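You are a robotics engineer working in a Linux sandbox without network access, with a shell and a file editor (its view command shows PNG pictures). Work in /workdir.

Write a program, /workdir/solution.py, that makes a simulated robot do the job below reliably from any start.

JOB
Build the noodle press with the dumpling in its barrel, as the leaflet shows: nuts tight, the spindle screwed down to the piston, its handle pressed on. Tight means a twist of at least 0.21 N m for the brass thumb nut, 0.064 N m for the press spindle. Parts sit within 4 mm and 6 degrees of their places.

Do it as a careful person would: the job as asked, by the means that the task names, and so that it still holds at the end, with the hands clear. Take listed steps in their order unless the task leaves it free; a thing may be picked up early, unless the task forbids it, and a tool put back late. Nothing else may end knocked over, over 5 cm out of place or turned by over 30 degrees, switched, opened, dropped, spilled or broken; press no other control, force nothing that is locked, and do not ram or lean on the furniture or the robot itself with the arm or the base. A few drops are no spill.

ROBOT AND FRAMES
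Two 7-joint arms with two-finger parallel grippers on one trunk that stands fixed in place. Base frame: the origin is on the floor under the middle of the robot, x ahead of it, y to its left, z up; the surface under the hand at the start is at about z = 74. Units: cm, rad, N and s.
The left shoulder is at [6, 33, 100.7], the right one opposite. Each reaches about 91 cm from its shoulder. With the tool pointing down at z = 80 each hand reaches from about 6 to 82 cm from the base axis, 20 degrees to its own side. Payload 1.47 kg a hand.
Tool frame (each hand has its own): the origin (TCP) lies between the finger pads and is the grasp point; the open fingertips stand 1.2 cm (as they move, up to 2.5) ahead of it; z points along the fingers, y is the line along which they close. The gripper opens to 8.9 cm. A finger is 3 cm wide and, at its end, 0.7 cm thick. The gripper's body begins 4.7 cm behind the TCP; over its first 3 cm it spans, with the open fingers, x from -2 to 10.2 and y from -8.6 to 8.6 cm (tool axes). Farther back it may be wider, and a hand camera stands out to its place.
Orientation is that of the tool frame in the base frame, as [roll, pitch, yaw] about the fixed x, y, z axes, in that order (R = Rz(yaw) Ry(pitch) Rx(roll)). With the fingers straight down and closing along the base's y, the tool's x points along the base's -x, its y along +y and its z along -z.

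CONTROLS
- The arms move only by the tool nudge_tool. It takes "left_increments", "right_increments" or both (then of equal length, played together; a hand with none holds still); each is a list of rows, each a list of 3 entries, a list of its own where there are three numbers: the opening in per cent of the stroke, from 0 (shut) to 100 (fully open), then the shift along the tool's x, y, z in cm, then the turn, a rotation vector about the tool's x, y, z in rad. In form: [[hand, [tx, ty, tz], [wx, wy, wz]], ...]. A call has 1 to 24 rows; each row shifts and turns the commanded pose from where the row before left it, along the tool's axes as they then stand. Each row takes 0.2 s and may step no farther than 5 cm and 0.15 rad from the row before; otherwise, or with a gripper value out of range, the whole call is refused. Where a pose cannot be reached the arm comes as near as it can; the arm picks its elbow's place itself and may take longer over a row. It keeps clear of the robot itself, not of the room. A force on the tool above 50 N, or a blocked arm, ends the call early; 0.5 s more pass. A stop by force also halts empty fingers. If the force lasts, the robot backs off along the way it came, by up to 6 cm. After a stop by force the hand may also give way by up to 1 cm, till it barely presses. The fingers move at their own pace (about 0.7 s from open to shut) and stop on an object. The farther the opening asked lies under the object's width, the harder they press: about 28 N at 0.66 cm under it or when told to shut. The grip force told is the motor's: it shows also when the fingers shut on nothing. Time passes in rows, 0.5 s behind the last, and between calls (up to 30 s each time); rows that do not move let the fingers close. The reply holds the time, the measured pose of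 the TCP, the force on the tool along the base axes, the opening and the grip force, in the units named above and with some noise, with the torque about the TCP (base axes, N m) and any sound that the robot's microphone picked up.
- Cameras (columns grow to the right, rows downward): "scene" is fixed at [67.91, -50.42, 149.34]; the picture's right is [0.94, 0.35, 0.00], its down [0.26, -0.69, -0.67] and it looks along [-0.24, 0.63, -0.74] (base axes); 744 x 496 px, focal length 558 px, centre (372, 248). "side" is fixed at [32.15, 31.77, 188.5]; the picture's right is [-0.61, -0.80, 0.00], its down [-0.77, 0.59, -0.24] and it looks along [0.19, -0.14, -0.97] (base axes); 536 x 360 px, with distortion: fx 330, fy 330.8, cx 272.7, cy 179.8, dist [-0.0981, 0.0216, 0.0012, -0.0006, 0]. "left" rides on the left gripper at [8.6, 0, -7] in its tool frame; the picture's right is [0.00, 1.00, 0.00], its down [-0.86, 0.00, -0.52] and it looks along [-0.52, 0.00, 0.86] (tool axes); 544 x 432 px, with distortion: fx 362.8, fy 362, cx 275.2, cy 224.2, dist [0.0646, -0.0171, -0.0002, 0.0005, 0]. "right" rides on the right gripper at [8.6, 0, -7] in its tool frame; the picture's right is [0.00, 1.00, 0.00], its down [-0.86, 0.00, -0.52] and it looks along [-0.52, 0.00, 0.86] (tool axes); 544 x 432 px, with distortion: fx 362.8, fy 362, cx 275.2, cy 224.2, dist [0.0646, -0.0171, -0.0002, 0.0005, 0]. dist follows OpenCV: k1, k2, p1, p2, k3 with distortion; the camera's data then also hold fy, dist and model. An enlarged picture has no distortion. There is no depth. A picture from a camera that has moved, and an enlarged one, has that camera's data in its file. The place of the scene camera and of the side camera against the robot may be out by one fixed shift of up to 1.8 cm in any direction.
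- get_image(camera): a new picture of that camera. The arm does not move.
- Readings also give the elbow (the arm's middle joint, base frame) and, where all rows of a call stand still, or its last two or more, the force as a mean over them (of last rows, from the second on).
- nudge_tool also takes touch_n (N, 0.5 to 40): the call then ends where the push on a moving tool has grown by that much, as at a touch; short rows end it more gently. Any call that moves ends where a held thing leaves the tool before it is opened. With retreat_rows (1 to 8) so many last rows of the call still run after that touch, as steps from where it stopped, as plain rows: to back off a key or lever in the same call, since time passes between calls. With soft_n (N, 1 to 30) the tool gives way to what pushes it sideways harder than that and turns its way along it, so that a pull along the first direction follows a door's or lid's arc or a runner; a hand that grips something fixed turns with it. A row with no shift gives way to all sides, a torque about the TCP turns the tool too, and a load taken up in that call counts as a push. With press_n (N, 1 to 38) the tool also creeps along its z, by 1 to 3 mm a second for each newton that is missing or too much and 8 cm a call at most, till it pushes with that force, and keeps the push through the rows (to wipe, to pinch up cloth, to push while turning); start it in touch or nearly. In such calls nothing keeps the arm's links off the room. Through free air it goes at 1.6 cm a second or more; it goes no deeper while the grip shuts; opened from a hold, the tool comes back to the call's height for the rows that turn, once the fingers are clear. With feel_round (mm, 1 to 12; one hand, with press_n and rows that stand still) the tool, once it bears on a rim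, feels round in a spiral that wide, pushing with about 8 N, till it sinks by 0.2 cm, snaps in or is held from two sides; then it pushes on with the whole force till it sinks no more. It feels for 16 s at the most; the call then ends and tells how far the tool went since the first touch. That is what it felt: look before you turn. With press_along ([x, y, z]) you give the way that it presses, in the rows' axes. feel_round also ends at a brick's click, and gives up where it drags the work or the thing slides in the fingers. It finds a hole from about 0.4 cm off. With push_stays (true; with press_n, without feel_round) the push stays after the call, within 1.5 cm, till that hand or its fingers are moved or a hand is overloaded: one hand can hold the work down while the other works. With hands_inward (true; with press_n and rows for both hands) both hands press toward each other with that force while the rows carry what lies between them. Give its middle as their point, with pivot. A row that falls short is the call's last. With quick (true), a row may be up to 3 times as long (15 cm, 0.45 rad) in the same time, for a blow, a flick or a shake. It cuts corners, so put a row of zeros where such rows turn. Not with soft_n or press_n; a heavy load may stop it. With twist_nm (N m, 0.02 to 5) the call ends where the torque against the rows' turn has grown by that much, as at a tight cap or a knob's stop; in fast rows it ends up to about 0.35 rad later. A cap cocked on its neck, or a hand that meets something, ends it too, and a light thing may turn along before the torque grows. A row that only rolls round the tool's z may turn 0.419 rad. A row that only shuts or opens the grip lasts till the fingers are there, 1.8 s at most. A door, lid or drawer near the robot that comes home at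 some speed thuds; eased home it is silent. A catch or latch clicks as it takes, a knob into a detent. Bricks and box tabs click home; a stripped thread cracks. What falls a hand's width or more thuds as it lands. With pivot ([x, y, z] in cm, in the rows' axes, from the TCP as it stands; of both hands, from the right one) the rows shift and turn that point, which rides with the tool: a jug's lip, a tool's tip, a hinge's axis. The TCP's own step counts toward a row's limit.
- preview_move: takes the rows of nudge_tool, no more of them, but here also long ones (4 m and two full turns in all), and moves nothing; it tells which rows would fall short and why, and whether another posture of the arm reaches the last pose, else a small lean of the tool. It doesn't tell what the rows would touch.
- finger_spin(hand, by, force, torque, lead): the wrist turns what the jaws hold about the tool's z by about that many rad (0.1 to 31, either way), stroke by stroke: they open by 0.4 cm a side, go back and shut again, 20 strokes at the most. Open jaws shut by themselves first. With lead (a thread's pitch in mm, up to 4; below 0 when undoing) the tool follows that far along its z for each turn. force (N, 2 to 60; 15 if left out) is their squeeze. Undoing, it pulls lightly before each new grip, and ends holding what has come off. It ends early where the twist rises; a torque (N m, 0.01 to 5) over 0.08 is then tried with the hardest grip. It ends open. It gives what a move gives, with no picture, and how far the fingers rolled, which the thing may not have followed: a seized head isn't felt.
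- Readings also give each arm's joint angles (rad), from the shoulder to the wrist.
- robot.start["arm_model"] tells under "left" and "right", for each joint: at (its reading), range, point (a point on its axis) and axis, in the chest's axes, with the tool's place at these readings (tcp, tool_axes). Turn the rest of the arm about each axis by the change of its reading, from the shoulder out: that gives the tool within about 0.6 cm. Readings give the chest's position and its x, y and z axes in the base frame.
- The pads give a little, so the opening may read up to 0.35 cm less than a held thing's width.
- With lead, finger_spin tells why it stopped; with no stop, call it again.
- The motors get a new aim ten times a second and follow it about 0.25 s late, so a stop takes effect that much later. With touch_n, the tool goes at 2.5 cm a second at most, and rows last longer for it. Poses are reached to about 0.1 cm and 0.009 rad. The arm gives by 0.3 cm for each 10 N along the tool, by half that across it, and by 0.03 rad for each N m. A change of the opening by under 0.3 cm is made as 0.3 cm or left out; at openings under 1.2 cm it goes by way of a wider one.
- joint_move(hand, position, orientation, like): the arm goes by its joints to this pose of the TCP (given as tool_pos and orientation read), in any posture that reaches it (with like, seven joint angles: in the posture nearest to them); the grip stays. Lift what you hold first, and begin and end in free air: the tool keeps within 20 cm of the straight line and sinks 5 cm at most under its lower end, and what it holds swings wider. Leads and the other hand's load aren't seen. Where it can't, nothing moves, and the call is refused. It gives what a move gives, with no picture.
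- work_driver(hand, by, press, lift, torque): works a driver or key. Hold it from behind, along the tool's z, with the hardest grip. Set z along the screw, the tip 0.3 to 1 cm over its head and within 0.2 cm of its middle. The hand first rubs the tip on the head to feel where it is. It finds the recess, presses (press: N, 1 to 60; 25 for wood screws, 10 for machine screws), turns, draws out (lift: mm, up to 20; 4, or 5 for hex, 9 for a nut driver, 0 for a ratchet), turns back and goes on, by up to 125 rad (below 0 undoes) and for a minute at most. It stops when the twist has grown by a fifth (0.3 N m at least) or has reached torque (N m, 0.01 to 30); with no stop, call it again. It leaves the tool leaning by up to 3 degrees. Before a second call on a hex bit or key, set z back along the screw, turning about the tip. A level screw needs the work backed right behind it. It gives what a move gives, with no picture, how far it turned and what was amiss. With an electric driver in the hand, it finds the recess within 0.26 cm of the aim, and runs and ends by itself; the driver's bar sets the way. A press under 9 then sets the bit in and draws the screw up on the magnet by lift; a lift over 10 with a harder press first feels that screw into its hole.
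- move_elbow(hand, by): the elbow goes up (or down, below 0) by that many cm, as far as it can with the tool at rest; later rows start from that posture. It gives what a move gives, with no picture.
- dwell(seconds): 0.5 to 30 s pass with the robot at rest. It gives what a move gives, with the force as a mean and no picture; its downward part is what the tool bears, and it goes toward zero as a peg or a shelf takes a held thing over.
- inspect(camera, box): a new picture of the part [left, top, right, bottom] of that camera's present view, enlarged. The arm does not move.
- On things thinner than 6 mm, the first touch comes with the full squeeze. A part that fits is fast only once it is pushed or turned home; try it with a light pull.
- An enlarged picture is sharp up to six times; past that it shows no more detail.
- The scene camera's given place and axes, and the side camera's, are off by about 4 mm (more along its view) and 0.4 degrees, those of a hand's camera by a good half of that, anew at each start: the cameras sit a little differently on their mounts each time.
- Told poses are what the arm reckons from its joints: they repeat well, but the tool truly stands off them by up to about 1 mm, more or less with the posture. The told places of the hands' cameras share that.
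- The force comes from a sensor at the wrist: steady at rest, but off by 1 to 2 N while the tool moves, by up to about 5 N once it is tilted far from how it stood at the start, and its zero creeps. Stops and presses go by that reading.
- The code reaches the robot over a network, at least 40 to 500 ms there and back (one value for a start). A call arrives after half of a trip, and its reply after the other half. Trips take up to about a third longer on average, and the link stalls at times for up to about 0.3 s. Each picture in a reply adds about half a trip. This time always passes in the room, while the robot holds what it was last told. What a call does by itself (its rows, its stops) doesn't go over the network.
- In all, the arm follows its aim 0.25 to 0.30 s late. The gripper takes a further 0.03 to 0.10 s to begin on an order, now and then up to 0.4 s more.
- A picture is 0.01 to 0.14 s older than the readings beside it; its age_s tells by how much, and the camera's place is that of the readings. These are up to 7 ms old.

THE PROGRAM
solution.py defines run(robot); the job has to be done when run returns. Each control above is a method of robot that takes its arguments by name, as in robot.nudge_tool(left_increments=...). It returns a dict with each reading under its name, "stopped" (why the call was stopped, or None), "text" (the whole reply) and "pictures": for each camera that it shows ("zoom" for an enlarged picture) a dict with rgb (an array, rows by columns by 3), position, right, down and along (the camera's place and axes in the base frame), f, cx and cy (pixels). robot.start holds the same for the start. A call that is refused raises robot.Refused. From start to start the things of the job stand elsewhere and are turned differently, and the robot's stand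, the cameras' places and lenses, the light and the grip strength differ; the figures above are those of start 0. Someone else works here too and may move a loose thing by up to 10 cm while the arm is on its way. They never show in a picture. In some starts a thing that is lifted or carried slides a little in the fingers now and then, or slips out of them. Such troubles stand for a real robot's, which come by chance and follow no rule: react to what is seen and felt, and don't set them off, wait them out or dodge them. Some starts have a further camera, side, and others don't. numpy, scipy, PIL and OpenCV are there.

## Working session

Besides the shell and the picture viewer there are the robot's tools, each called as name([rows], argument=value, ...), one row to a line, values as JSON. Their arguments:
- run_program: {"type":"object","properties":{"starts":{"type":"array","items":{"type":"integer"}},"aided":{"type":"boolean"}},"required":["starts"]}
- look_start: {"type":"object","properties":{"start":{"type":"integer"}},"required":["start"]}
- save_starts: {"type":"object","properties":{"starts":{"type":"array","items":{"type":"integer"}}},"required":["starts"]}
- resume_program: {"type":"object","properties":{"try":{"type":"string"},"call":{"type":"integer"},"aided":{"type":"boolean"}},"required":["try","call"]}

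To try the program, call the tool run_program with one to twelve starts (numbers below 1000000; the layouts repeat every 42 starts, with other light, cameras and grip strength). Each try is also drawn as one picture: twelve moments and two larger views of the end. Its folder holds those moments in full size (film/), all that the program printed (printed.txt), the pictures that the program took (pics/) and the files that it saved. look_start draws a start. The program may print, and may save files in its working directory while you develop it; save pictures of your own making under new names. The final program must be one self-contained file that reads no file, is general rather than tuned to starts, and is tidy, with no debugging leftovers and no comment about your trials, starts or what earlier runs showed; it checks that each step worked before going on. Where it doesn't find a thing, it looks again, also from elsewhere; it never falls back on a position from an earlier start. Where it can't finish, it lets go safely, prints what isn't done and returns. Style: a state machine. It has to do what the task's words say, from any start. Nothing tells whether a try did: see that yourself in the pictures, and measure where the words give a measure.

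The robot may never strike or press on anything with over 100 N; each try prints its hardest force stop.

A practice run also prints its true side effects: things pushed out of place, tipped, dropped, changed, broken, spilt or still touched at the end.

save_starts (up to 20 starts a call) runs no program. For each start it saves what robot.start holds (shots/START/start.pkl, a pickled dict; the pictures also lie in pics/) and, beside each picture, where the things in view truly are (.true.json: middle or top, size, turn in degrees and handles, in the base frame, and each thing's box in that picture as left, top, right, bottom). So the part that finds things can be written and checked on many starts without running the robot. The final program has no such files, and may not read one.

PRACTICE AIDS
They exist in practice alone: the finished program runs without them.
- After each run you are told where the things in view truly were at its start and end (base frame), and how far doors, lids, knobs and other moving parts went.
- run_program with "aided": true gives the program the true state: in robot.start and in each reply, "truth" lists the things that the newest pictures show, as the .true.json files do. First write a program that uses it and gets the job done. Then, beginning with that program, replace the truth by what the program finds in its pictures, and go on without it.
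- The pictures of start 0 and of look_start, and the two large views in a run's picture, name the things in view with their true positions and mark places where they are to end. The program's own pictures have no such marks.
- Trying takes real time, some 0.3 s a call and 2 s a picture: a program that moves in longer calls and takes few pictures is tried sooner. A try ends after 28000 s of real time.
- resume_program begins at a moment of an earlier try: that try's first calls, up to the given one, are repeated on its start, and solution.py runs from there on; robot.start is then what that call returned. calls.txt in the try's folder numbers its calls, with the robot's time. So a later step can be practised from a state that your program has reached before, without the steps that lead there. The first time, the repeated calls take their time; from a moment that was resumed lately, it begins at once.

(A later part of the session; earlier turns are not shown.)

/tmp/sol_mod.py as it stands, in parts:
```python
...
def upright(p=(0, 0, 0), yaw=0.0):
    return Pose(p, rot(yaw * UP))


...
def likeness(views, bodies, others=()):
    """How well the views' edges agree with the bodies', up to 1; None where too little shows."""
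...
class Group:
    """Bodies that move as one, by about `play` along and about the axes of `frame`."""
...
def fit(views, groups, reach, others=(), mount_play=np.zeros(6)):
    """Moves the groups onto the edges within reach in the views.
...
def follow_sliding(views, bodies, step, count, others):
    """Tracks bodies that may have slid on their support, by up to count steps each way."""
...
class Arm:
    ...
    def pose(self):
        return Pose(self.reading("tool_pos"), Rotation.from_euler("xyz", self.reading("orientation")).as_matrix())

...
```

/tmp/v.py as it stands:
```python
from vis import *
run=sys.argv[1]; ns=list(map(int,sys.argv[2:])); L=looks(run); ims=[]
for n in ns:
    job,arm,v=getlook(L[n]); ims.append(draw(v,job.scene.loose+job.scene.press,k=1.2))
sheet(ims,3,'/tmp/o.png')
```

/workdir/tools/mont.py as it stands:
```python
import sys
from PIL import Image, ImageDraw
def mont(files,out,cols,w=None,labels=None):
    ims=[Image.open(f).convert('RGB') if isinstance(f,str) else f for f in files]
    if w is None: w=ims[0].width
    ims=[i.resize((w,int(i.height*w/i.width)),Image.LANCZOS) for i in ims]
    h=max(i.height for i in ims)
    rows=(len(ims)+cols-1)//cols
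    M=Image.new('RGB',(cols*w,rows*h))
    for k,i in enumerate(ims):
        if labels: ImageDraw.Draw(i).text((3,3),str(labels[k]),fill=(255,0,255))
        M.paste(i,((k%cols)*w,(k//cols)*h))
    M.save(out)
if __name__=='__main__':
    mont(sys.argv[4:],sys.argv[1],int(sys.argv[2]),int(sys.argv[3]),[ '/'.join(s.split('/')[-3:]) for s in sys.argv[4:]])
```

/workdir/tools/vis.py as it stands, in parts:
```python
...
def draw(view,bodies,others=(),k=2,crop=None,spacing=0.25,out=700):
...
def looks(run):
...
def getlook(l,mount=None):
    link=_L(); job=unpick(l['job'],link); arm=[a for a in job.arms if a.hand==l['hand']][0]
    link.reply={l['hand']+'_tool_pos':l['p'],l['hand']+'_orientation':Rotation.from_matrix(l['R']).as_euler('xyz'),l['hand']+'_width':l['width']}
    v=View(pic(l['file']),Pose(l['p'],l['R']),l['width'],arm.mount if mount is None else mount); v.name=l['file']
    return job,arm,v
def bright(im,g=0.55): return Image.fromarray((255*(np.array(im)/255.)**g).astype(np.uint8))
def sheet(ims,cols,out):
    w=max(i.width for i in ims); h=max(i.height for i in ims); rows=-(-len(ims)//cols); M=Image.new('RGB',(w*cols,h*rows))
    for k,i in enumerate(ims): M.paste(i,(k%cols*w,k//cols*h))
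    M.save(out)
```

```bash
cd /workdir; for d in runs/058_*; do echo == $d; awk '/^ALIGN leg/{f=1} /^SEAT/{if(f) print t, " || ", k; f=0} f&&/TRUE press leg/{t=$0} f&&/track leg/{k=$0}' $d/log.txt | sed 's/  */ /g; s/d\[.*->//' ; grep -m3 "^REACH leg" $d/log.txt | cut -d' ' -f7-; done
```

```text
== runs/058_start120
 TRUE press leg [56.9, 15.3, 88.1] -89.0 0 [78.1, 98.0] || track leg  [56.97 15.28 78.12] yaw 0.4 like 0.71
 TRUE press leg [46.1, 21.4, 88.1] -150.0 0 [78.1, 98.0] || track leg  [46.04 21.44 78.19] yaw -59.7 like 0.68
 TRUE press leg [46.1, 8.9, 88.1] -30.0 0 [78.1, 98.0] || track leg  [46. 9. 78.13] yaw 60.2 like 0.49
left lean 15 facing 315->315 
left lean 15 facing 315->135 
right lean 0 facing 0->180 
== runs/058_start121
 TRUE press leg [63.4, 30.0, 88.1] 1.0 0 [78.1, 98.0] || track leg  [63.41 29.96 78.07] yaw 90.4 like 0.62
 TRUE press leg [52.7, 36.2, 88.1] -60.0 0 [78.1, 98.1] || track leg  [52.6 36.15 78.14] yaw 29.8 like 0.63
 TRUE press leg [52.7, 23.6, 88.0] -22.0 0 [78.1, 98.0] || track leg  [52.69 23.59 78.07] yaw 60.4 like 0.63
 TRUE press leg [52.4, 23.6, 88.1] -16.0 4 [78.1, 98.1] || track leg  [52.69 23.79 78.14] yaw 60.0 like 0.00
 TRUE press leg [52.9, 23.8, 88.0] -15.0 5 [78.0, 98.1] || track leg  [52.82 23.74 78.05] yaw 60.2 like 0.39
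left lean 0 facing 285->15 
left lean 15 facing 300->210 
left lean 15 facing 330->150 
== runs/058_start122
 TRUE press leg [68.4, 25.0, 88.1] -90.0 1 [78.2, 98.1] || track leg  [68.41 25.05 78.1 ] yaw 0.0 like 0.68
 TRUE press leg [57.6, 31.3, 88.0] -150.0 0 [78.1, 98.0] || track leg  [57.54 31.44 78.01] yaw -60.0 like 0.59
 TRUE press leg [57.6, 18.8, 88.2] -30.0 0 [78.2, 98.1] || track leg  [57.52 18.7 78.12] yaw 59.9 like 0.62
left lean 15 facing 330->330 
left lean 15 facing 330->150 
right lean 15 facing 345->165 
== runs/058_start123
 TRUE press leg [68.4, 15.0, 88.0] -90.0 0 [78.1, 98.0] || track leg  [68.58 14.9 78.16] yaw -0.3 like 0.53
 TRUE press leg [57.6, 21.2, 88.2] 30.0 0 [78.3, 98.2] || track leg  [57.63 20.98 78.26] yaw 120.1 like 0.56
 TRUE press leg [57.6, 8.8, 88.1] -30.0 0 [78.2, 98.1] || track leg  [57.51 8.79 78.09] yaw 60.5 like 0.71
left lean 30 facing 300->300 
right lean 30 facing 315->315 
right lean 15 facing 0->180 
== runs/058_start132
 TRUE press leg [60.8, 9.8, 88.2] -2.0 0 [78.2, 98.1] || track leg  [60.83 9.75 78.09] yaw 87.9 like 0.59
 TRUE press leg [50.4, 16.5, 88.1] 28.0 0 [78.2, 98.1] || track leg  [50.35 16.47 78.22] yaw 117.9 like 0.60
 TRUE press leg [49.9, 4.1, 88.2] -32.0 1 [78.2, 98.1] || track leg  [49.95 4.11 78.22] yaw 57.8 like 0.53
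right lean 15 facing 315->45 
right lean 15 facing 315->315 
right lean 0 facing 345->165 
== runs/058_start134
 TRUE press leg [63.4, 15.0, 88.1] -90.0 0 [78.2, 98.1] || track leg  [63.33 14.92 78.16] yaw -0.0 like 0.67
 TRUE press leg [52.6, 21.3, 88.1] 34.0 0 [78.1, 98.0] || track leg  [52.61 21.41 78.19] yaw 120.1 like 0.61
 TRUE press leg [52.6, 8.9, 88.1] -30.0 0 [78.2, 98.1] || track leg  [52.67 8.93 78.15] yaw 59.9 like 0.61
left lean 15 facing 330->330 
right lean 15 facing 300->300 
right lean 0 facing 345->165 
== runs/058_start136
 TRUE press leg [57.3, 24.5, 88.1] -3.0 0 [78.1, 98.0] || track leg  [57.33 24.6 78.13] yaw 86.7 like 0.67
 TRUE press leg [47.0, 31.5, 88.1] -63.0 0 [78.2, 98.1] || track leg  [47.05 31.56 78.17] yaw 26.8 like 0.51
 TRUE press leg [46.4, 19.0, 88.0] -33.0 0 [78.0, 97.9] || track leg  [46.3 18.9 78.04] yaw 56.7 like 0.56
left lean 0 facing 300->30 
left lean 0 facing 300->210 
right lean 0 facing 15->195 
== runs/058_start137
 TRUE press leg [62.1, 10.2, 88.0] 2.0 0 [78.0, 97.9] || track leg  [62.14 10.14 77.99] yaw 91.6 like 0.60
 TRUE press leg [51.2, 16.1, 88.0] 32.0 0 [78.0, 97.9] || track leg  [51.2 16.21 78.18] yaw 121.6 like 0.64
 TRUE press leg [51.6, 3.7, 87.9] -28.0 0 [78.0, 97.9] || track leg  [51.63 3.69 78.12] yaw 61.7 like 0.56
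right lean 15 facing 315->45 
right lean 15 facing 315->315 
right lean 0 facing 345->165 
== runs/058_start138
 TRUE press leg [58.4, 14.9, 88.1] -90.0 0 [78.1, 98.0] || track leg  [58.51 14.86 78.09] yaw 0.0 like 0.72
 TRUE press leg [47.7, 21.3, 88.1] -150.0 0 [78.1, 98.0] || track leg  [47.74 21.27 78.15] yaw -60.2 like 0.57
 TRUE press leg [47.6, 8.7, 88.1] -30.0 0 [78.1, 98.0] || track leg  [47.46 8.86 78.11] yaw 60.1 like 0.60
left lean 15 facing 315->315 
left lean 15 facing 315->135 
right lean 0 facing 0->180 
== runs/058_start140
 TRUE press leg [63.3, 15.0, 88.1] -90.0 0 [78.1, 98.0] || track leg  [63.45 14.87 78.13] yaw -0.1 like 0.65
 TRUE press leg [52.6, 21.2, 88.1] 30.0 0 [78.2, 98.1] || track leg  [52.38 21.11 78.17] yaw 120.0 like 0.63
 TRUE press leg [52.7, 8.8, 88.0] -30.0 0 [78.0, 97.9] || track leg  [52.67 8.72 77.99] yaw 60.2 like 0.58
left lean 15 facing 330->330 
right lean 15 facing 300->300 
right lean 0 facing 345->165 
== runs/058_start141
 TRUE press leg [68.4, 15.1, 88.3] -89.0 0 [78.3, 98.2] || track leg  [68.53 14.95 78.19] yaw 0.5 like 0.48
 TRUE press leg [57.8, 21.8, 88.2] 27.0 0 [78.2, 98.1] || track leg  [57.8 21.74 78.21] yaw 117.3 like 0.57
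 TRUE press leg [57.9, 21.9, 88.0] 28.0 2 [78.0, 98.0] || track leg  [57.8 21.63 77.97] yaw 117.7 like 0.50
left lean 30 facing 300->300 
right lean 30 facing 315->315 
== runs/058_start142
 TRUE press leg [66.3, 20.0, 88.1] -91.0 0 [78.1, 98.0] || track leg  [66.18 20.14 78.06] yaw -1.4 like 0.63
 TRUE press leg [55.5, 26.4, 88.0] 29.0 0 [78.1, 98.0] || track leg  [55.5 26.55 78.14] yaw 118.9 like 0.54
 TRUE press leg [55.4, 13.9, 88.1] -27.0 0 [78.1, 98.0] || track leg  [55.45 13.79 78.15] yaw 59.0 like 0.55
left lean 15 facing 330->330 
left lean 30 facing 300->300 
right lean 15 facing 0->180 
```

```bash
cd /workdir; export PYTHONPATH=tools:$PYTHONPATH; cat tools/vis.py; python3 /tmp/v.py 058_start141 77 79 147
```

```text
import sys,json,glob,os,time,importlib.util,pickle
import numpy as np,cv2
from PIL import Image
sys.path.insert(0,'/workdir/tools')
src=''.join(open(f).read() for f in sorted(glob.glob('/workdir/src/[a-y]_*.py')))
open('/tmp/sol_mod.py','w').write(src)
sys.path.insert(0,'/tmp')
from sol_mod import *
import sol_mod as S
from mont import mont
np.set_printoptions(suppress=True,precision=3,linewidth=200)
CAMR=np.array([[0,1,0],[-0.8564,0,-0.5163],[-0.5163,0,0.8564]]).T
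def pic(f):
    c=json.load(open(f.replace('.png','.json'))); c['rgb']=np.array(Image.open(f).convert('RGB')); return c
def toolof(c):
    R=np.array([c['right'],c['down'],c['along']]).T@CAMR.T
    R=Rotation.from_matrix(R).as_matrix()
    return Pose(np.array(c['position'])-R@CAMERA,R)
def load(f,width=8.89,mount=np.zeros(6),tool=None):
    c=pic(f)
    if tool is None and ('left' in os.path.basename(f) or 'right' in os.path.basename(f)): tool=toolof(c)
    v=View(c,tool,width,mount); v.name=f; return v
def draw(view,bodies,others=(),k=2,crop=None,spacing=0.25,out=700):
    im=np.clip(view.rgb,0,255).astype(np.uint8)
    P,T=outline(bodies,view,others); s=view.shows(P); uv=view.project(P)[0]
    if crop is None: lo=np.zeros(2); sz=view.size.astype(float)
    else:
        u=uv[s] if s.any() else uv
        c=(u.min(0)+u.max(0))/2; h=(u.max(0)-u.min(0)).max()/2*1.12+6; lo=c-h; sz=np.array([2*h,2*h]); k=out/(2*h)
    M=np.array([[k,0,-lo[0]*k],[0,k,-lo[1]*k]])
    im=cv2.warpAffine(im,M,(int(sz[0]*k),int(sz[1]*k)),flags=cv2.INTER_CUBIC)
    for p,ok in zip(uv,s):
        q=((p-lo)*k*16).astype(int)
        if np.abs(q).max()<1e6: cv2.circle(im,tuple(map(int,q)),20,(255,0,0) if ok else (0,255,255),-1,cv2.LINE_AA,4)
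    return Image.fromarray(im)
def truth_bodies(start):
    T={}
    for f in glob.glob(f'/workdir/shots/{start%42}/pics/*.true.json'):
        for t in json.load(open(f))['things']: T[tuple(t['centre'])]=t
    return [body_of(t) for t in T.values()]
def body_of(t):
    kind=t['name'].split()[-1]; yaw=rad(t['yaw']+90); c=np.array(t['centre']); c[2]=t['foot_top_z'][0]
    if kind in('plate','yoke'): c-=polar(1.8,yaw)
    return Body(kind,upright(c,yaw))
def world(start):
    B=truth_bodies(start); get=lambda k:sorted([b for b in B if b.kind==k],key=lambda b:-b.pose.p[1])
    n=get('nut'); l=get('leg')
    if len(n)<3: B.append(Body('nut',upright(2*n[1].pose.p-n[0].pose.p)))
    if not get('spindle'): B.append(Body('spindle',upright(l[2].pose.p+(l[2].pose.p-l[1].pose.p)*9.5/7.5)))
    B.append(Body('handle',get('cup')[0].pose@Pose([8.3,3,0])))
    return B
def survey_views(run):
    Rf=sorted(glob.glob(f'/workdir/runs/{run}/pics/*right.png')); Lf=sorted(glob.glob(f'/workdir/runs/{run}/pics/*left.png'))
    if len(Lf)>15: Lf=[Lf[0]]+Lf[2:]
    return [load(f) for f in Lf],[load(f) for f in Rf]
MP=np.array([.3,.3,.3,.006,.006,.006])
def calibrated(run):
    B=world(int(run.split('start')[1])); L,R=survey_views(run)
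    B[-1]=search(L[3:5]+L[9:10],'handle',Pose(),B[-1].pose.p,(4,4),2)[0][1]
    G=lambda:[Group([b],[.1,.1,0,0,0,0.02*bool(b.shape.period)] if b.kind!='handle' else [1,1,0,0,0,.05]) for b in B]
    ml=fit(L,G(),0.6,mount_play=MP); mr=fit(R,G(),0.6,mount_play=MP)
    fit(L+R,G(),0.3)
    return B,L,R,ml,mr
import io,zlib
class _L: pass
def unpick(b,link=None):
    class U(pickle.Unpickler):
        def persistent_load(s,i): return getattr(S,i[1]) if i[0]=='c' else link if i[0]=='l' else None if i[0]=='n' else STEPS[i[1]]
    return U(io.BytesIO(zlib.decompress(b))).load()
def looks(run):
    d=f'/workdir/runs/{run}'; out={}
    L=pickle.load(open(d+'/state.pkl','rb'))['looks']
    F=sorted([f for f in glob.glob(d+'/pics/*.png') if not os.path.basename(f).startswith('000')],key=lambda f:int(os.path.basename(f).split('_')[0]))
    for l in L:
        best=[f for f in F if f.endswith(l['hand']+'.png')]
        if 'pos' not in globals().setdefault('_POS',{}).get(d,{}):
            _POS[d]={'pos':{f:np.array(json.load(open(f.replace('.png','.json')))['position']) for f in F}}
        cam=l['p']+l['R']@CAMERA
        k=l['pic']-1+len(F)-L[-1]['pic']
        l['file']=min(best,key=lambda f:norm(_POS[d]['pos'][f]-cam)+0.02*abs(F.index(f)-k)); out[l['n']]=l
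    return out
def getlook(l,mount=None):
    link=_L(); job=unpick(l['job'],link); arm=[a for a in job.arms if a.hand==l['hand']][0]
    link.reply={l['hand']+'_tool_pos':l['p'],l['hand']+'_orientation':Rotation.from_matrix(l['R']).as_euler('xyz'),l['hand']+'_width':l['width']}
    v=View(pic(l['file']),Pose(l['p'],l['R']),l['width'],arm.mount if mount is None else mount); v.name=l['file']
    return job,arm,v
def bright(im,g=0.55): return Image.fromarray((255*(np.array(im)/255.)**g).astype(np.uint8))
def sheet(ims,cols,out):
    w=max(i.width for i in ims); h=max(i.height for i in ims); rows=-(-len(ims)//cols); M=Image.new('RGB',(w*cols,h*rows))
    for k,i in enumerate(ims): M.paste(i,(k%cols*w,k//cols*h))
    M.save(out)
```

View /tmp/o.png

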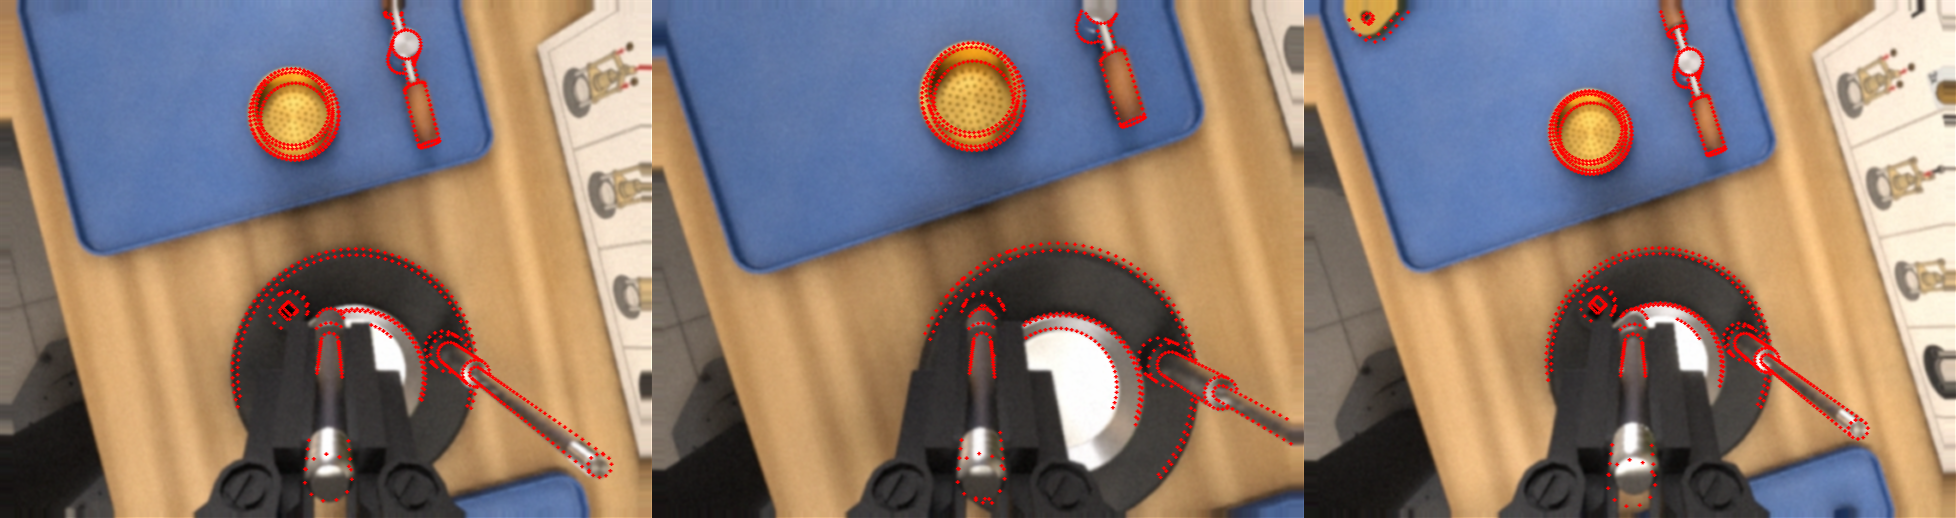

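```bash
cd /workdir; cat src/d_arm.py src/e_plan.py
```

```text
# -------------------------------------------------------------------------------- arms

STROKE = 8.89   # the fingers' widest opening
STILL = [0.0, 0.0, 0.0]


class Trouble(Exception):
    """Something did not go as planned."""


class NoWay(Trouble):
    """A hand cannot get to a pose without coming too near to something."""


class Link:
    """The robot, its latest readings and the sounds that it has heard."""

    def __init__(self, robot):
        self.robot, self.reply, self.heard = robot, robot.start, set()

    def call(self, control, **arguments):
        try:
            reply = getattr(self.robot, control)(**arguments)
        except self.robot.Refused as refusal:
            raise Trouble(f"{control} was refused: {refusal}") from refusal
        for sounds in re.findall(r"heard: (.*)", reply["text"]):
            self.heard.update(re.findall(r"\w+", sounds))
        self.reply = {**self.reply, "stopped": None, **reply}
        return self.reply


class Arm:
    """One arm with its hand, its camera and the part that it holds."""

    def __init__(self, link, hand):
        self.link, self.hand, self.side = link, hand, 1 if hand == "left" else -1
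        start = link.robot.start
        chest, model = Pose(start["chest position"], np.array(start["chest axes"]).T), start["arm_model"][hand]
        self.zero, self.pivots = np.array(model["at"]), chest(model["point"])
        self.axes = np.array(model["axis"]) @ chest.R.T / norm(model["axis"], axis=1, keepdims=True)
        self.tool = chest @ Pose(model["tcp"], np.array(model["tool_axes"]).T)
        self.shoulder = self.pivots[0]
        self.parking = Pose([*(self.shoulder + polar(46, self.side * 0.6))[:2], 110], tool_axes(self.side * 0.6))
        self.mount = np.zeros(6)    # the correction of the camera's pose
        self.asked = STROKE
        self.load = None            # the held Body
        self.hold = None            # and its pose in the tool frame
        self.last_view = self.view()

    def reading(self, name):
        return self.link.reply[f"{self.hand}_{name}"]

    @property
    def pose(self):
        return Pose(self.reading("tool_pos"), Rotation.from_euler("xyz", self.reading("orientation")).as_matrix())

    @property
    def width(self):
        return self.reading("width")

    def azimuth(self, point):
        return heading(point - self.shoulder)

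    def turn(self, pose):
        """The side that the camera is on, from straight away from the shoulder."""
        return wrap(Pose(R=pose.R * [1, -1, -1]).yaw - self.azimuth(pose.p))

    def joints(self, poses):
        """Joint angles with the elbow up for tool poses; not a number where there are none."""
        p, R = np.array([pose.p for pose in poses]), np.array([pose.R for pose in poses])
        q = np.array([[-self.side * self.azimuth(pose.p), 0.2, 0, 1.8, 0, 1.2, self.side * self.turn(pose)]
                      for pose in poses])
        for _ in range(16):
            turned, shift, lines = np.tile(np.eye(3), (len(q), 1, 1)), np.zeros((len(q), 3)), []
            for pivot, axis, angles in zip(self.pivots, self.axes, (q - self.zero).T):
                pivot, axis = turned @ pivot + shift, turned @ axis
                spin = rot(axis * angles[:, None])
                turned, shift = spin @ turned, np.einsum("nij,nj->ni", spin, shift - pivot) + pivot
                lines.append((pivot, axis))
            reached = turned @ self.tool.p + shift
            error = np.c_[(p - reached) / 30, rotvec(R @ (turned @ self.tool.R).transpose(0, 2, 1))]
            solved = norm(error, axis=1) < 0.004
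            if solved.all():
                break
            rates = np.stack([np.c_[np.cross(axis, reached - pivot) / 30, axis] for pivot, axis in lines], 1)
            rates[:, 2] = 0
            change = np.linalg.solve(rates @ rates.transpose(0, 2, 1) + 3e-4 * np.eye(7), rates @ error[..., None])
            q += change[..., 0] / np.maximum(1, np.abs(change).max(1) / 0.4)
        return np.where(solved[:, None], q, np.nan)

    def slack(self, poses):
        """How far the joints stay from awkward angles at tool poses; below zero where they do not."""
        q = self.joints(poses).T
        return np.nan_to_num(np.min([q[3] - 0.62, 1.5 - np.abs(q[4]), q[5] - 0.2, 2.75 - np.abs(q[6])], 0), nan=-1)

    def between(self, a, b, step=4.0):
        """Poses from a to b, a row apart, turning the way round that the wrist can."""
        yaw = self.turn(b) - self.turn(a) + wrap(self.azimuth(b.p) - self.azimuth(a.p))
        rest = rotvec(a.R.T @ rot(-yaw * UP) @ b.R)
        count = max(1, math.ceil(max(norm(b.p - a.p) / step, (abs(yaw) + norm(rest)) / 0.14)))
        return [Pose(a.p + t * (b.p - a.p), rot(t * yaw * UP) @ a.R @ rot(t * rest))
                for t in np.arange(1, count + 1) / count]

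    def call(self, control, **arguments):
        """Works a control, keeps track of the load, and tells whether the call was cut short."""
        reply = self.link.call(control, **arguments)
        if self.load:
            self.load.pose = self.pose @ self.hold
        return bool(reply["stopped"])

    def nudge(self, steps, **options):
        """Plays (shift, turn) steps; tells whether they were cut short."""
        rows = [[100 * self.asked / STROKE, list(map(float, shift)), list(map(float, turn))] for shift, turn in steps]
        return any(self.call("nudge_tool", **{f"{self.hand}_increments": rows[k:k + 24]}, **options)
                   for k in range(0, len(rows), 24))

    def follow(self, poses, **options):
        steps = [a.inverse() @ b for a, b in zip([self.pose, *poses], poses)]
        return self.nudge([(step.p, rotvec(step.R)) for step in steps], **options)

    def move(self, *goals, step=4.0, **options):
        """Goes through the goals in straight lines, and makes sure that it got there."""
        stops = [self.pose, *goals]
        stopped = self.follow([pose for a, b in zip(stops, goals) for pose in self.between(a, b, step)], **options)
        for _ in range(2):
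            miss = self.pose.inverse() @ goals[-1]
            if norm(miss.p) < 0.25 and norm(rotvec(miss.R)) < 0.02:
                return
            if stopped or norm(miss.p) > 4:
                break
            stopped = self.follow(self.between(self.pose, goals[-1], 1.0))
        if stopped or norm(miss.p) > 1:
            raise Trouble(f"the {self.hand} hand fell short: {self.link.reply['stopped']}")

    def creep(self, shift, touch, step):
        """Shifts the hand until it meets a force; tells whether it did."""
        return self.follow(self.between(self.pose, self.pose + shift, step), touch_n=touch)

    def press_down(self, force):
        self.nudge([(STILL, STILL)] * 12, press_n=force, press_along=(-UP @ self.pose.R).tolist())

    def grip(self, width):
        self.asked = min(max(float(width), 0.0), STROKE)
        self.nudge([(STILL, STILL)])

    def take(self, body):
        self.load, self.hold = body, self.pose.inverse() @ body.pose

    def unwind(self):
        """Goes to the parking place by the joints, which brings the elbow up."""
        self.move(self.pose + max(0, self.parking.p[2] - self.pose.p[2]) * UP)
        self.call("joint_move", hand=self.hand, position=self.parking.p.tolist(),
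                  orientation=Rotation.from_matrix(self.parking.R).as_euler("xyz").tolist(),
                  like=self.joints([self.parking])[0].tolist())

    def view(self):
        """The view in the latest reply."""
        return View(self.link.reply["pictures"][self.hand], self.pose, self.width, self.mount)

    def look(self):
        self.call("get_image", camera=self.hand)
        self.last_view = self.view()
        return self.last_view

    def viewpoint(self, target, turn, lean, distance):
        """The tool pose from which the camera looks at target."""
        R = tool_axes(self.azimuth(target) + rad(turn), rad(lean))
        return Pose(target - R @ (CAMERA + distance * SIGHT), R)


# ---------------------------------------------------------------------------- planning

SAFE = 2.2   # the gap that a travelling hand keeps to everything
IN_HOLDERS = ("leg", "spindle")


class Scene:
    """What is known to stand on the table."""

    def __init__(self):
        self.trays = []
        self.loose = []     # parts that are still to be built in
        self.press = []     # the foot, and the parts on it in their order
        self.holders = []

    @property
    def bodies(self):
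        return self.loose + self.press + self.holders

    def built(self, kind):
        return [body for body in self.press if body.kind == kind]

    def depth(self, points):
        """How far inside a tray points lie."""
        return np.max([tray.depth(points) for tray in self.trays], 0)

    def floor(self, places):
        """The height at which a part comes to lie that falls on places; not a number on the leaflet."""
        on_leaflet = np.max([tray.pose.local(places)[:, 0] - tray.half[0] for tray in self.trays], 0) > 1.5
        on_foot = norm((places - self.press[0].pose.p)[:, :2], axis=1) < 9
        heights = [TRAY, TABLE + STEPS["dish"].seat, np.nan]
        return np.select([self.depth(places) > 0, on_foot, on_leaflet], heights, TABLE)

    def sunk(self, body):
        """How far a body seems to reach into the trays or the table."""
        return (np.where(self.depth(body.skin) > 1, TRAY, TABLE) - body.skin[:, 2]).max()

    def is_free(self, body, gap):
        """Whether a body keeps that gap to all else that is known; below zero they may touch."""
        others = self.loose + self.press + ([] if body.kind in STANDS else self.holders)
        return all(norm(a.middle - b.middle) > 1 and a.shape.distance(a.pose.local(b.skin)).min() > gap
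                   for other in others if other is not body
                   and norm(other.middle - body.middle) < 25 for a, b in ((body, other), (other, body)))

    def obstacles(self, *but):
        """Points on all but some bodies, on the trays' rims, and on the leaflet that leans behind them."""
        points = [body.skin for body in self.bodies if body not in but]
        for tray in self.trays:
            sheet = grid((15, 0), (15, 40), 2.0, 0).reshape(-1, 3)
            sheet = np.c_[tray.half[0] + 2.5 + 0.45 * sheet[:, 0], sheet[:, 1], TABLE + sheet[:, 0]]
            points += [tray.rim, tray.pose(sheet)]
        return np.concatenate(points or [np.zeros((1, 3))])

    def guides(self, step):
        """The bodies that the step's next part goes on or in."""
        guides, number = self.built(step.guide), len(self.built(step.kind))
        return guides[number:number + 1] if len(guides) == step.count else guides

    def place(self, step):
        """Where the step's next part is let go."""
        foot, guides = self.press[0].pose, self.guides(step)
        middle, yaw = np.mean([guide.top for guide in guides], 0), foot.yaw
        if step.kind == "leg":
            taken = [round(heading(foot.local(leg.pose.p)) / THIRD) % 3 for leg in self.built("leg")]
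            socket = min({0, 1, 2}.difference(taken))
            middle, yaw = foot(CORNERS[socket]), yaw + socket * THIRD
        elif len(guides) == 3:
            yaw += np.mean([wrap(heading(leg.top - middle) - yaw, THIRD) for leg in guides])
        return upright([*middle[:2], foot.p[2] + step.seat], yaw)

    def aims(self, step):
        """The points of the guides that the step's next part meets first."""
        points = np.concatenate([guide.skin for guide in self.guides(step)])
        gaps = SHAPES[step.kind].distance((self.place(step) + step.entry * UP).local(points))
        return points[gaps < gaps.min() + 0.5] + 0.1 * UP

    def spots(self, part):
        """Free places on the trays where a part can be put down, nearest to the press first."""
        places = np.concatenate([tray.pose(grid((0, 0), tray.half - part.shape.radius - 2, 2.5, TRAY).reshape(-1, 3))
                                 for tray in self.trays])
        for body in self.bodies:
            if body is not part:
                places = places[norm((places - body.middle)[:, :2], axis=1) > body.shape.radius + part.shape.radius + 3]
        return sorted(places, key=lambda place: norm(place - self.press[0].pose.p))


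def clearance(points, tool, width):
    """The gap between a hand and the nearest of some points, up to 3 cm."""
    boxes, local = hand_boxes(width), tool.local(points)
    local = local[((local > boxes.min((0, 1)) - 3) & (local < boxes.max((0, 1)) + 3)).all(1)]
    outside = np.maximum(boxes[:, 0, None] - local, local - boxes[:, 1, None])
    return norm(np.maximum(outside, 0), axis=-1).min(initial=3.0)


def lowest(tool, width):
    """The height of a hand's lowest corner."""
    boxes = hand_boxes(width)
    return tool.p[2] + (boxes * tool.R[2]).min(1).sum(1).min()


def room(arm, points, tool):
    """The gap round a hand and its load at a tool pose, up to 3 cm."""
    gaps = [clearance(points, tool, arm.width), lowest(tool, arm.width) - TRAY]
    if arm.load:
        shape, pose = arm.load.shape, tool @ arm.hold + -STEPS[arm.load.kind].sag * UP
        local = pose.local(points)
        local = local[((local > shape.skin.min(0) - 3) & (local < shape.skin.max(0) + 3)).all(1)]
        gaps += [shape.distance(local).min(initial=3.0), pose(shape.skin)[:, 2].min() - TRAY]
    return min(gaps)


def lookout(arm, tools, aims, scene):
    """The tool pose from which a hand sees the most of some points, the earlier ones preferred."""
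    points, others = scene.obstacles(arm.load), [body for body in scene.press if body is not arm.load]
    best = (-math.inf, None)
    for k, (tool, slack) in enumerate(zip(tools, arm.slack(tools))):
        if slack > 0 and room(arm, points, tool) > SAFE:
            load = [Body(arm.load.kind, tool @ arm.hold)] if arm.load else []
            worth = visible(aims, arm.last_view.at(tool), others + load).mean() - 0.2 * k / len(tools)
            best = max(best, (worth, tool), key=first)
    return best[1]


def route(arm, goal, scene):
    """Poses that take an arm and its load up, across and down to goal, clear of everything."""
    start, gap = arm.pose, functools.partial(room, arm, scene.obstacles(arm.load))

    @functools.cache
    def passable(a, b, margin):
        poses = [a, *arm.between(a, b, 1.8 * margin)]
        if norm((a.p - b.p)[:2]) < 1 and norm(rotvec(a.R.T @ b.R)) < 0.1:
            margin = min(gap(a), gap(b), margin) - 0.4
        return all(gap(pose) >= margin for pose in poses) and (arm.slack(poses[1:]) > -0.15).all()

    rises = (0, 2, 5, 9, 13, 18, 24)
    line = arm.between(start, goal, 1.0)
    middle = line[len(line) // 2]
    inward = polar(1, arm.azimuth(middle.p) + math.pi)
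    vias = [[middle + pull * inward + (z - middle.p[2]) * UP] for pull in (0, 10, 20) for z in (96, 102, 107, 113)]
    ways = [[up, *via, over, goal] for up, via, over in itertools.product(
        [start + rise * UP for rise in rises], [[], *vias], [goal + rise * UP for rise in rises])]
    ways.sort(key=lambda way: norm(np.diff([pose.p for pose in [start, *way]], axis=0), axis=1).sum())
    for margin, way in itertools.product((SAFE, SAFE / 2), ways):
        if all(passable(a, b, margin) for a, b in zip([start, *way], way)):
            return way
    raise NoWay(f"the {arm.hand} hand finds no free way")


@dataclass
class Grasp:
    """A tool pose in a part's frame. Grasps of one family hold the part alike."""
    pose: Pose
    lean: float
    facing: float
    family: tuple
    back: float     # how far along its axis the hand comes in

    def near(self, pose):
        """The tool pose before the hand comes in on a part in that pose."""
        return pose @ self.pose @ Pose(-self.back * UP)


def grasps(step, leans):
    """The ways to hold a step's part."""
    shape, reach = SHAPES[step.kind], fingertip(step.width)
    period = 90 if step.kind == "leg" else round(math.degrees(shape.period)) or 15
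    facings = {"plate": range(30, 360, 60), "handle": (90, 270)}.get(step.kind, range(0, 360, 15))
    inset = min(1.5, step.overlap / 2)
    for lean, facing in itertools.product(leans, facings):
        R = tool_axes(rad(facing), rad(lean))
        pads = (step.tips - inset * R[2, 2] + 1.5 * abs(R[2, 0])) * UP
        if step.kind == "plate":
            pads = pads + polar(3.93, rad(facing + (90 if facing % 120 == 90 else -90)))
        elif step.kind == "dish":
            R = tool_axes(rad(facing), roll=-math.copysign(DISH_WALL, lean))
            pads = polar(4.26, heading(-R[:, 2]), step.tips) - inset * R[:, 2]
        yield Grasp(Pose(pads - (reach - inset) * R[:, 2], R), lean, rad(facing), (lean, facing % period), step.back)


def side_grasps(step, lying, turn):
    """The ways to hold a part that lies in that pose, such that the hand can tip it up by turn degrees."""
    for facing, lean, aside in itertools.product((0, 180), range(-35, 56, 10), (0, 0.6, -0.6, 1.25, -1.25)):
        R = tool_axes(rad(facing), rad(lean))
        pads = lying((step.tips + step.overlap / 2) * UP) + aside * R[:, 0]
        depth = min(step.overlap / 2, (pads[2] - 1.5 * abs(R[2, 0]) - 0.2) / -R[2, 2])
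        if depth > 0.2 and -35 <= lean + (-turn if facing else turn) <= 55:
            tool = Pose(pads + (depth - fingertip(step.width)) * R[:, 2], R)
            cost = abs(lean) / 60 + 0.4 * abs(aside) + 2 * max(0.5 - depth, 0)
            yield cost, Grasp(lying.inverse() @ tool, lean, 0.0, (facing, lean), step.back)


def efforts(arm, step, tools, points, above):
    """How hard it is for an arm to come in to tool poses and to rise that far; infinite where it cannot."""
    ways, costs = [[tool, tool @ Pose(-step.back * UP), tool + above * UP] for tool in tools], []
    for (tool, near, _), slack in zip(ways, arm.slack(sum(ways, [])).reshape(-1, 3).min(1)):
        gap = min(clearance(points, each, step.opening) for each in (tool, near)) if slack > 0 else 0
        cost = (3 * max(0.5 - slack, 0) + 2 * max(1.2 - gap, 0) - 0.2 * gap
                + 0.15 * abs(arm.turn(tool)) + 0.01 * norm(tool.p - arm.shoulder))
        costs.append(cost if gap > 0.15 else math.inf)
    return np.array(costs)


def easiest(arm, step, pose, points, above):
    """For each family, the arm's easiest (cost, grasp) on a part in a pose, also when that far above it."""
    options, best = list(grasps(step, step.leans)), {}
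    for grasp, cost in zip(options, efforts(arm, step, [pose @ grasp.pose for grasp in options], points, above)):
        cost += abs(grasp.lean) / 30
        if cost < best.get(grasp.family, (math.inf,))[0]:
            best[grasp.family] = (cost, grasp)
    return best


@dataclass(eq=False)
class Plan:
    """An arm takes a part with one grasp, so that it has the other where it lets go."""
    arm: Arm
    take: Grasp
    put: Grasp
    spot: Pose = None   # where the part is put down; None: it goes on the press

    def tool(self, place):
        """The tool pose that brings the held part to a place."""
        return place @ upright(yaw=self.put.facing - self.take.facing) @ self.arm.hold.inverse()


def bad_luck(failed, arm, family):
    """The cost of trying again what has failed."""
    return 0.4 * sum(plan.arm is arm and plan.take.family == family for plan in failed)


def plan_for(arms, step, part, scene, failed):
    """The easiest way to get a part to the press, by way of a free spot if no arm reaches both."""
    def pairs(takes, puts):
        return [(takes[arm][family][0] + puts[arm][family][0] + bad_luck(failed, arm, family),
                 arm, takes[arm][family][1], puts[arm][family][1])
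                for arm in takes for family in takes[arm].keys() & puts[arm].keys()]

    def options(pose, above):
        return {arm: easiest(arm, step, pose, points, above) for arm in arms}

    points, place = scene.obstacles(part, *scene.built("barrel")), scene.place(step)
    over = max(body.top[2] for body in scene.press) + SAFE - place.p[2] if step.kind != "leg" else 6
    takes, puts = options(part.pose, 6 + step.sag), options(place, over + step.sag)
    if direct := pairs(takes, puts):
        return Plan(*min(direct, key=first)[1:])
    for spot in scene.spots(part)[:40:2] if step.kind not in IN_HOLDERS else ():
        spot = upright(spot, part.pose.yaw)
        there = options(spot, 6)
        if pairs(there, puts) and (relays := pairs(takes, there)):
            return Plan(*min(relays, key=first)[1:], spot)
    raise Trouble(f"no hand can bring the {step.kind} to the press")


def plan_righting(arms, step, part, scene, failed):
    """The easiest way to put a toppled part down so that it falls upright, else to lay it handier.

    One that is upside down is first laid on its side.
    """
    tilt, places, around = part.pose.tilt, scene.spots(part), np.arange(12) * math.pi / 6
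    lying, (tip, spins) = part.shape.resting(tilt), (90, around) if tilt > 2.8 else (70, [0.0])
    part.pose = Pose(part.pose.p, rot(heading(part.pose.R[:, 2]) * UP) @ lying.R)
    stands = [upright(place, yaw) for place in places[::len(places) // 16 + 1] for yaw in around]
    here, there = scene.obstacles(), scene.obstacles(part)
    handy = min(side_grasps(step, lying, tip), key=first)[1]
    for turn in (tip, 0) if stands else ():
        spots, options = [stand @ part.shape.resting(tilt - rad(turn)) for stand in stands], []
        for arm, (cost, put) in itertools.product(arms, side_grasps(step, lying, turn)):
            takes = [replace(put, pose=upright(yaw=spin) @ put.pose, facing=spin) for spin in spins]
            taking = efforts(arm, step, [part.pose @ take.pose for take in takes], here, 6)
            cost += max(TRAY - lowest(spots[0] @ put.pose, step.width), 0) + bad_luck(failed, arm, put.family)
            options.append((cost + taking.min(), arm, takes[taking.argmin()], put))
        for _, arm, take, put in sorted((each for each in options if each[0] < math.inf), key=first)[:8]:
            putting = sum(efforts(arm, step, [spot @ grasp.pose for spot in spots], there, 6)
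                          for grasp in ([put] if turn else [put, handy]))
            if putting.min() < math.inf:
                return Plan(arm, take, put, spots[putting.argmin()])
    raise Trouble(f"no hand can stand the {step.kind} up again")


def plan_strokes(arms, step, pose, points):
    """The arm that turns a threaded part the farthest in a stroke, and its grasps from start to end."""
    for lean in (0, 5, 10, 15):
        runs = []
        for arm in arms:
            options = sorted(grasps(step, [lean]), key=lambda grasp: -arm.turn(pose @ grasp.pose))
            tools = [pose @ grasp.pose for grasp in options]
            slacks = np.minimum(arm.slack(tools), arm.slack([grasp.near(pose) for grasp in options]))
            usable = [slack > 0 and clearance(points, tool, step.opening) > 0.5 for slack, tool in zip(slacks, tools)]
            runs += [(arm, [grasp for _, grasp in run])
                     for good, run in itertools.groupby(zip(usable, options), first) if good]
        arm, run = max(runs, key=lambda each: len(each[1]), default=(None, []))
        if len(run) > 5:
            return arm, run
    raise Trouble(f"no hand can turn the {step.kind}")
```

```bash
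cd /workdir; export PYTHONPATH=tools:$PYTHONPATH; cat > /tmp/a.py <<'E'
from vis import *
L=looks('058_start141')
job,arm,v=getlook(L[77]); sc=job.scene
job.arm=arm
print('mount',arm.mount, [a.mount for a in job.arms])
B=sc.press; start=[b.pose for b in B]
print([ (b.kind,b.pose.p,b.pose.yaw*57.3) for b in B])
print('like0',likeness([v],B,sc.loose),[likeness([v],[b],sc.bodies) for b in B])
ims=[draw(v,B,sc.loose,crop=1)]
frame=upright(B[0].pose.p); step=.2; turn=step/7.2
for reach in (0.4,0.25): fit([v],[Group(B,[.4,.4,0,0,0,turn/3],frame)],reach,sc.loose)
print('stay',B[0].pose.p,B[0].pose.yaw*57.3,likeness([v],B,sc.loose),[likeness([v],[b],sc.bodies) for b in B])
ims+=[draw(v,B,sc.loose,crop=1)]
for b,p in zip(B,start): b.pose=p
print(follow_sliding([v],B,0.2,5,sc.loose),B[0].pose.p,B[0].pose.yaw*57.3,likeness([v],B,sc.loose),[likeness([v],[b],sc.bodies) for b in B])
ims+=[draw(v,B,sc.loose,crop=1)]
sheet([bright(i) for i in ims],3,'/tmp/o.png')
E
python3 /tmp/a.py; grep mounts runs/058_start141/log.txt; grep "track foot" runs/058_start141/log.txt
```

```text
mount [ 0.117  0.05   0.244 -0.     0.     0.004] [array([ 0.117,  0.05 ,  0.244, -0.   ,  0.   ,  0.004]), array([ 0.45 , -0.254, -0.192, -0.001,  0.004,  0.002])]
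[('foot', array([61.276, 15.021, 74.   ]), 0.7048718878402523), ('dish', array([61.276, 15.021, 75.4  ]), 0.7048718878402525), ('leg', array([68.476, 15.109, 75.5  ]), 0.7048718878402523)]
like0 0.5566267019655718 [0.5605049768981234, 0.6987794339665467, 0.4437251843871647]
stay [61.181 15.021 74.   ] 0.6934953948388921 0.5447199676055601 [0.5578373774176563, 0.5771851810368395, 0.42536908317815963]
0.5704514904357403 [61.221 15.409 74.   ] -2.56602554517135 0.5904514904357403 [0.546218051672143, 0.869526416874876, 0.4642444559320877]
mounts [[0.117, 0.05, 0.244, -0.0, 0.0, 0.004], [0.45, -0.254, -0.192, -0.001, 0.004, 0.002]]
      track foot d[-0.06 -0.05 -0.  ] r[ 0.    0.   -0.02] -> [61.24 14.93 74.  ] yaw 0.6 like 0.67
      track foot d[-0.02  0.01 -0.  ] r[ 0.    0.   -0.22] -> [61.23 14.95 74.  ] yaw 0.3 like 0.64
      track foot+ d[-0.   -0.02 -0.  ] r[0.   0.   0.09] -> [61.22 14.93 74.  ] yaw 0.4 like 0.73
      track foot+ d[ 0.04  0.06 -0.  ] r[0.  0.  0.2] -> [61.26 14.99 74.  ] yaw 0.6 like 0.77
      track foot+ d[ 0.01  0.03 -0.  ] r[0.   0.   0.07] -> [61.28 15.02 74.  ] yaw 0.7 like 0.72
      track foot+ d[-0.05  0.39 -0.  ] r[ 0.    0.   -3.27] -> [61.22 15.41 74.  ] yaw -2.6 like 0.57
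      track foot+ d[ 0.07 -0.03 -0.  ] r[0.   0.   0.15] -> [61.29 15.38 74.  ] yaw -2.4 like 0.60
```

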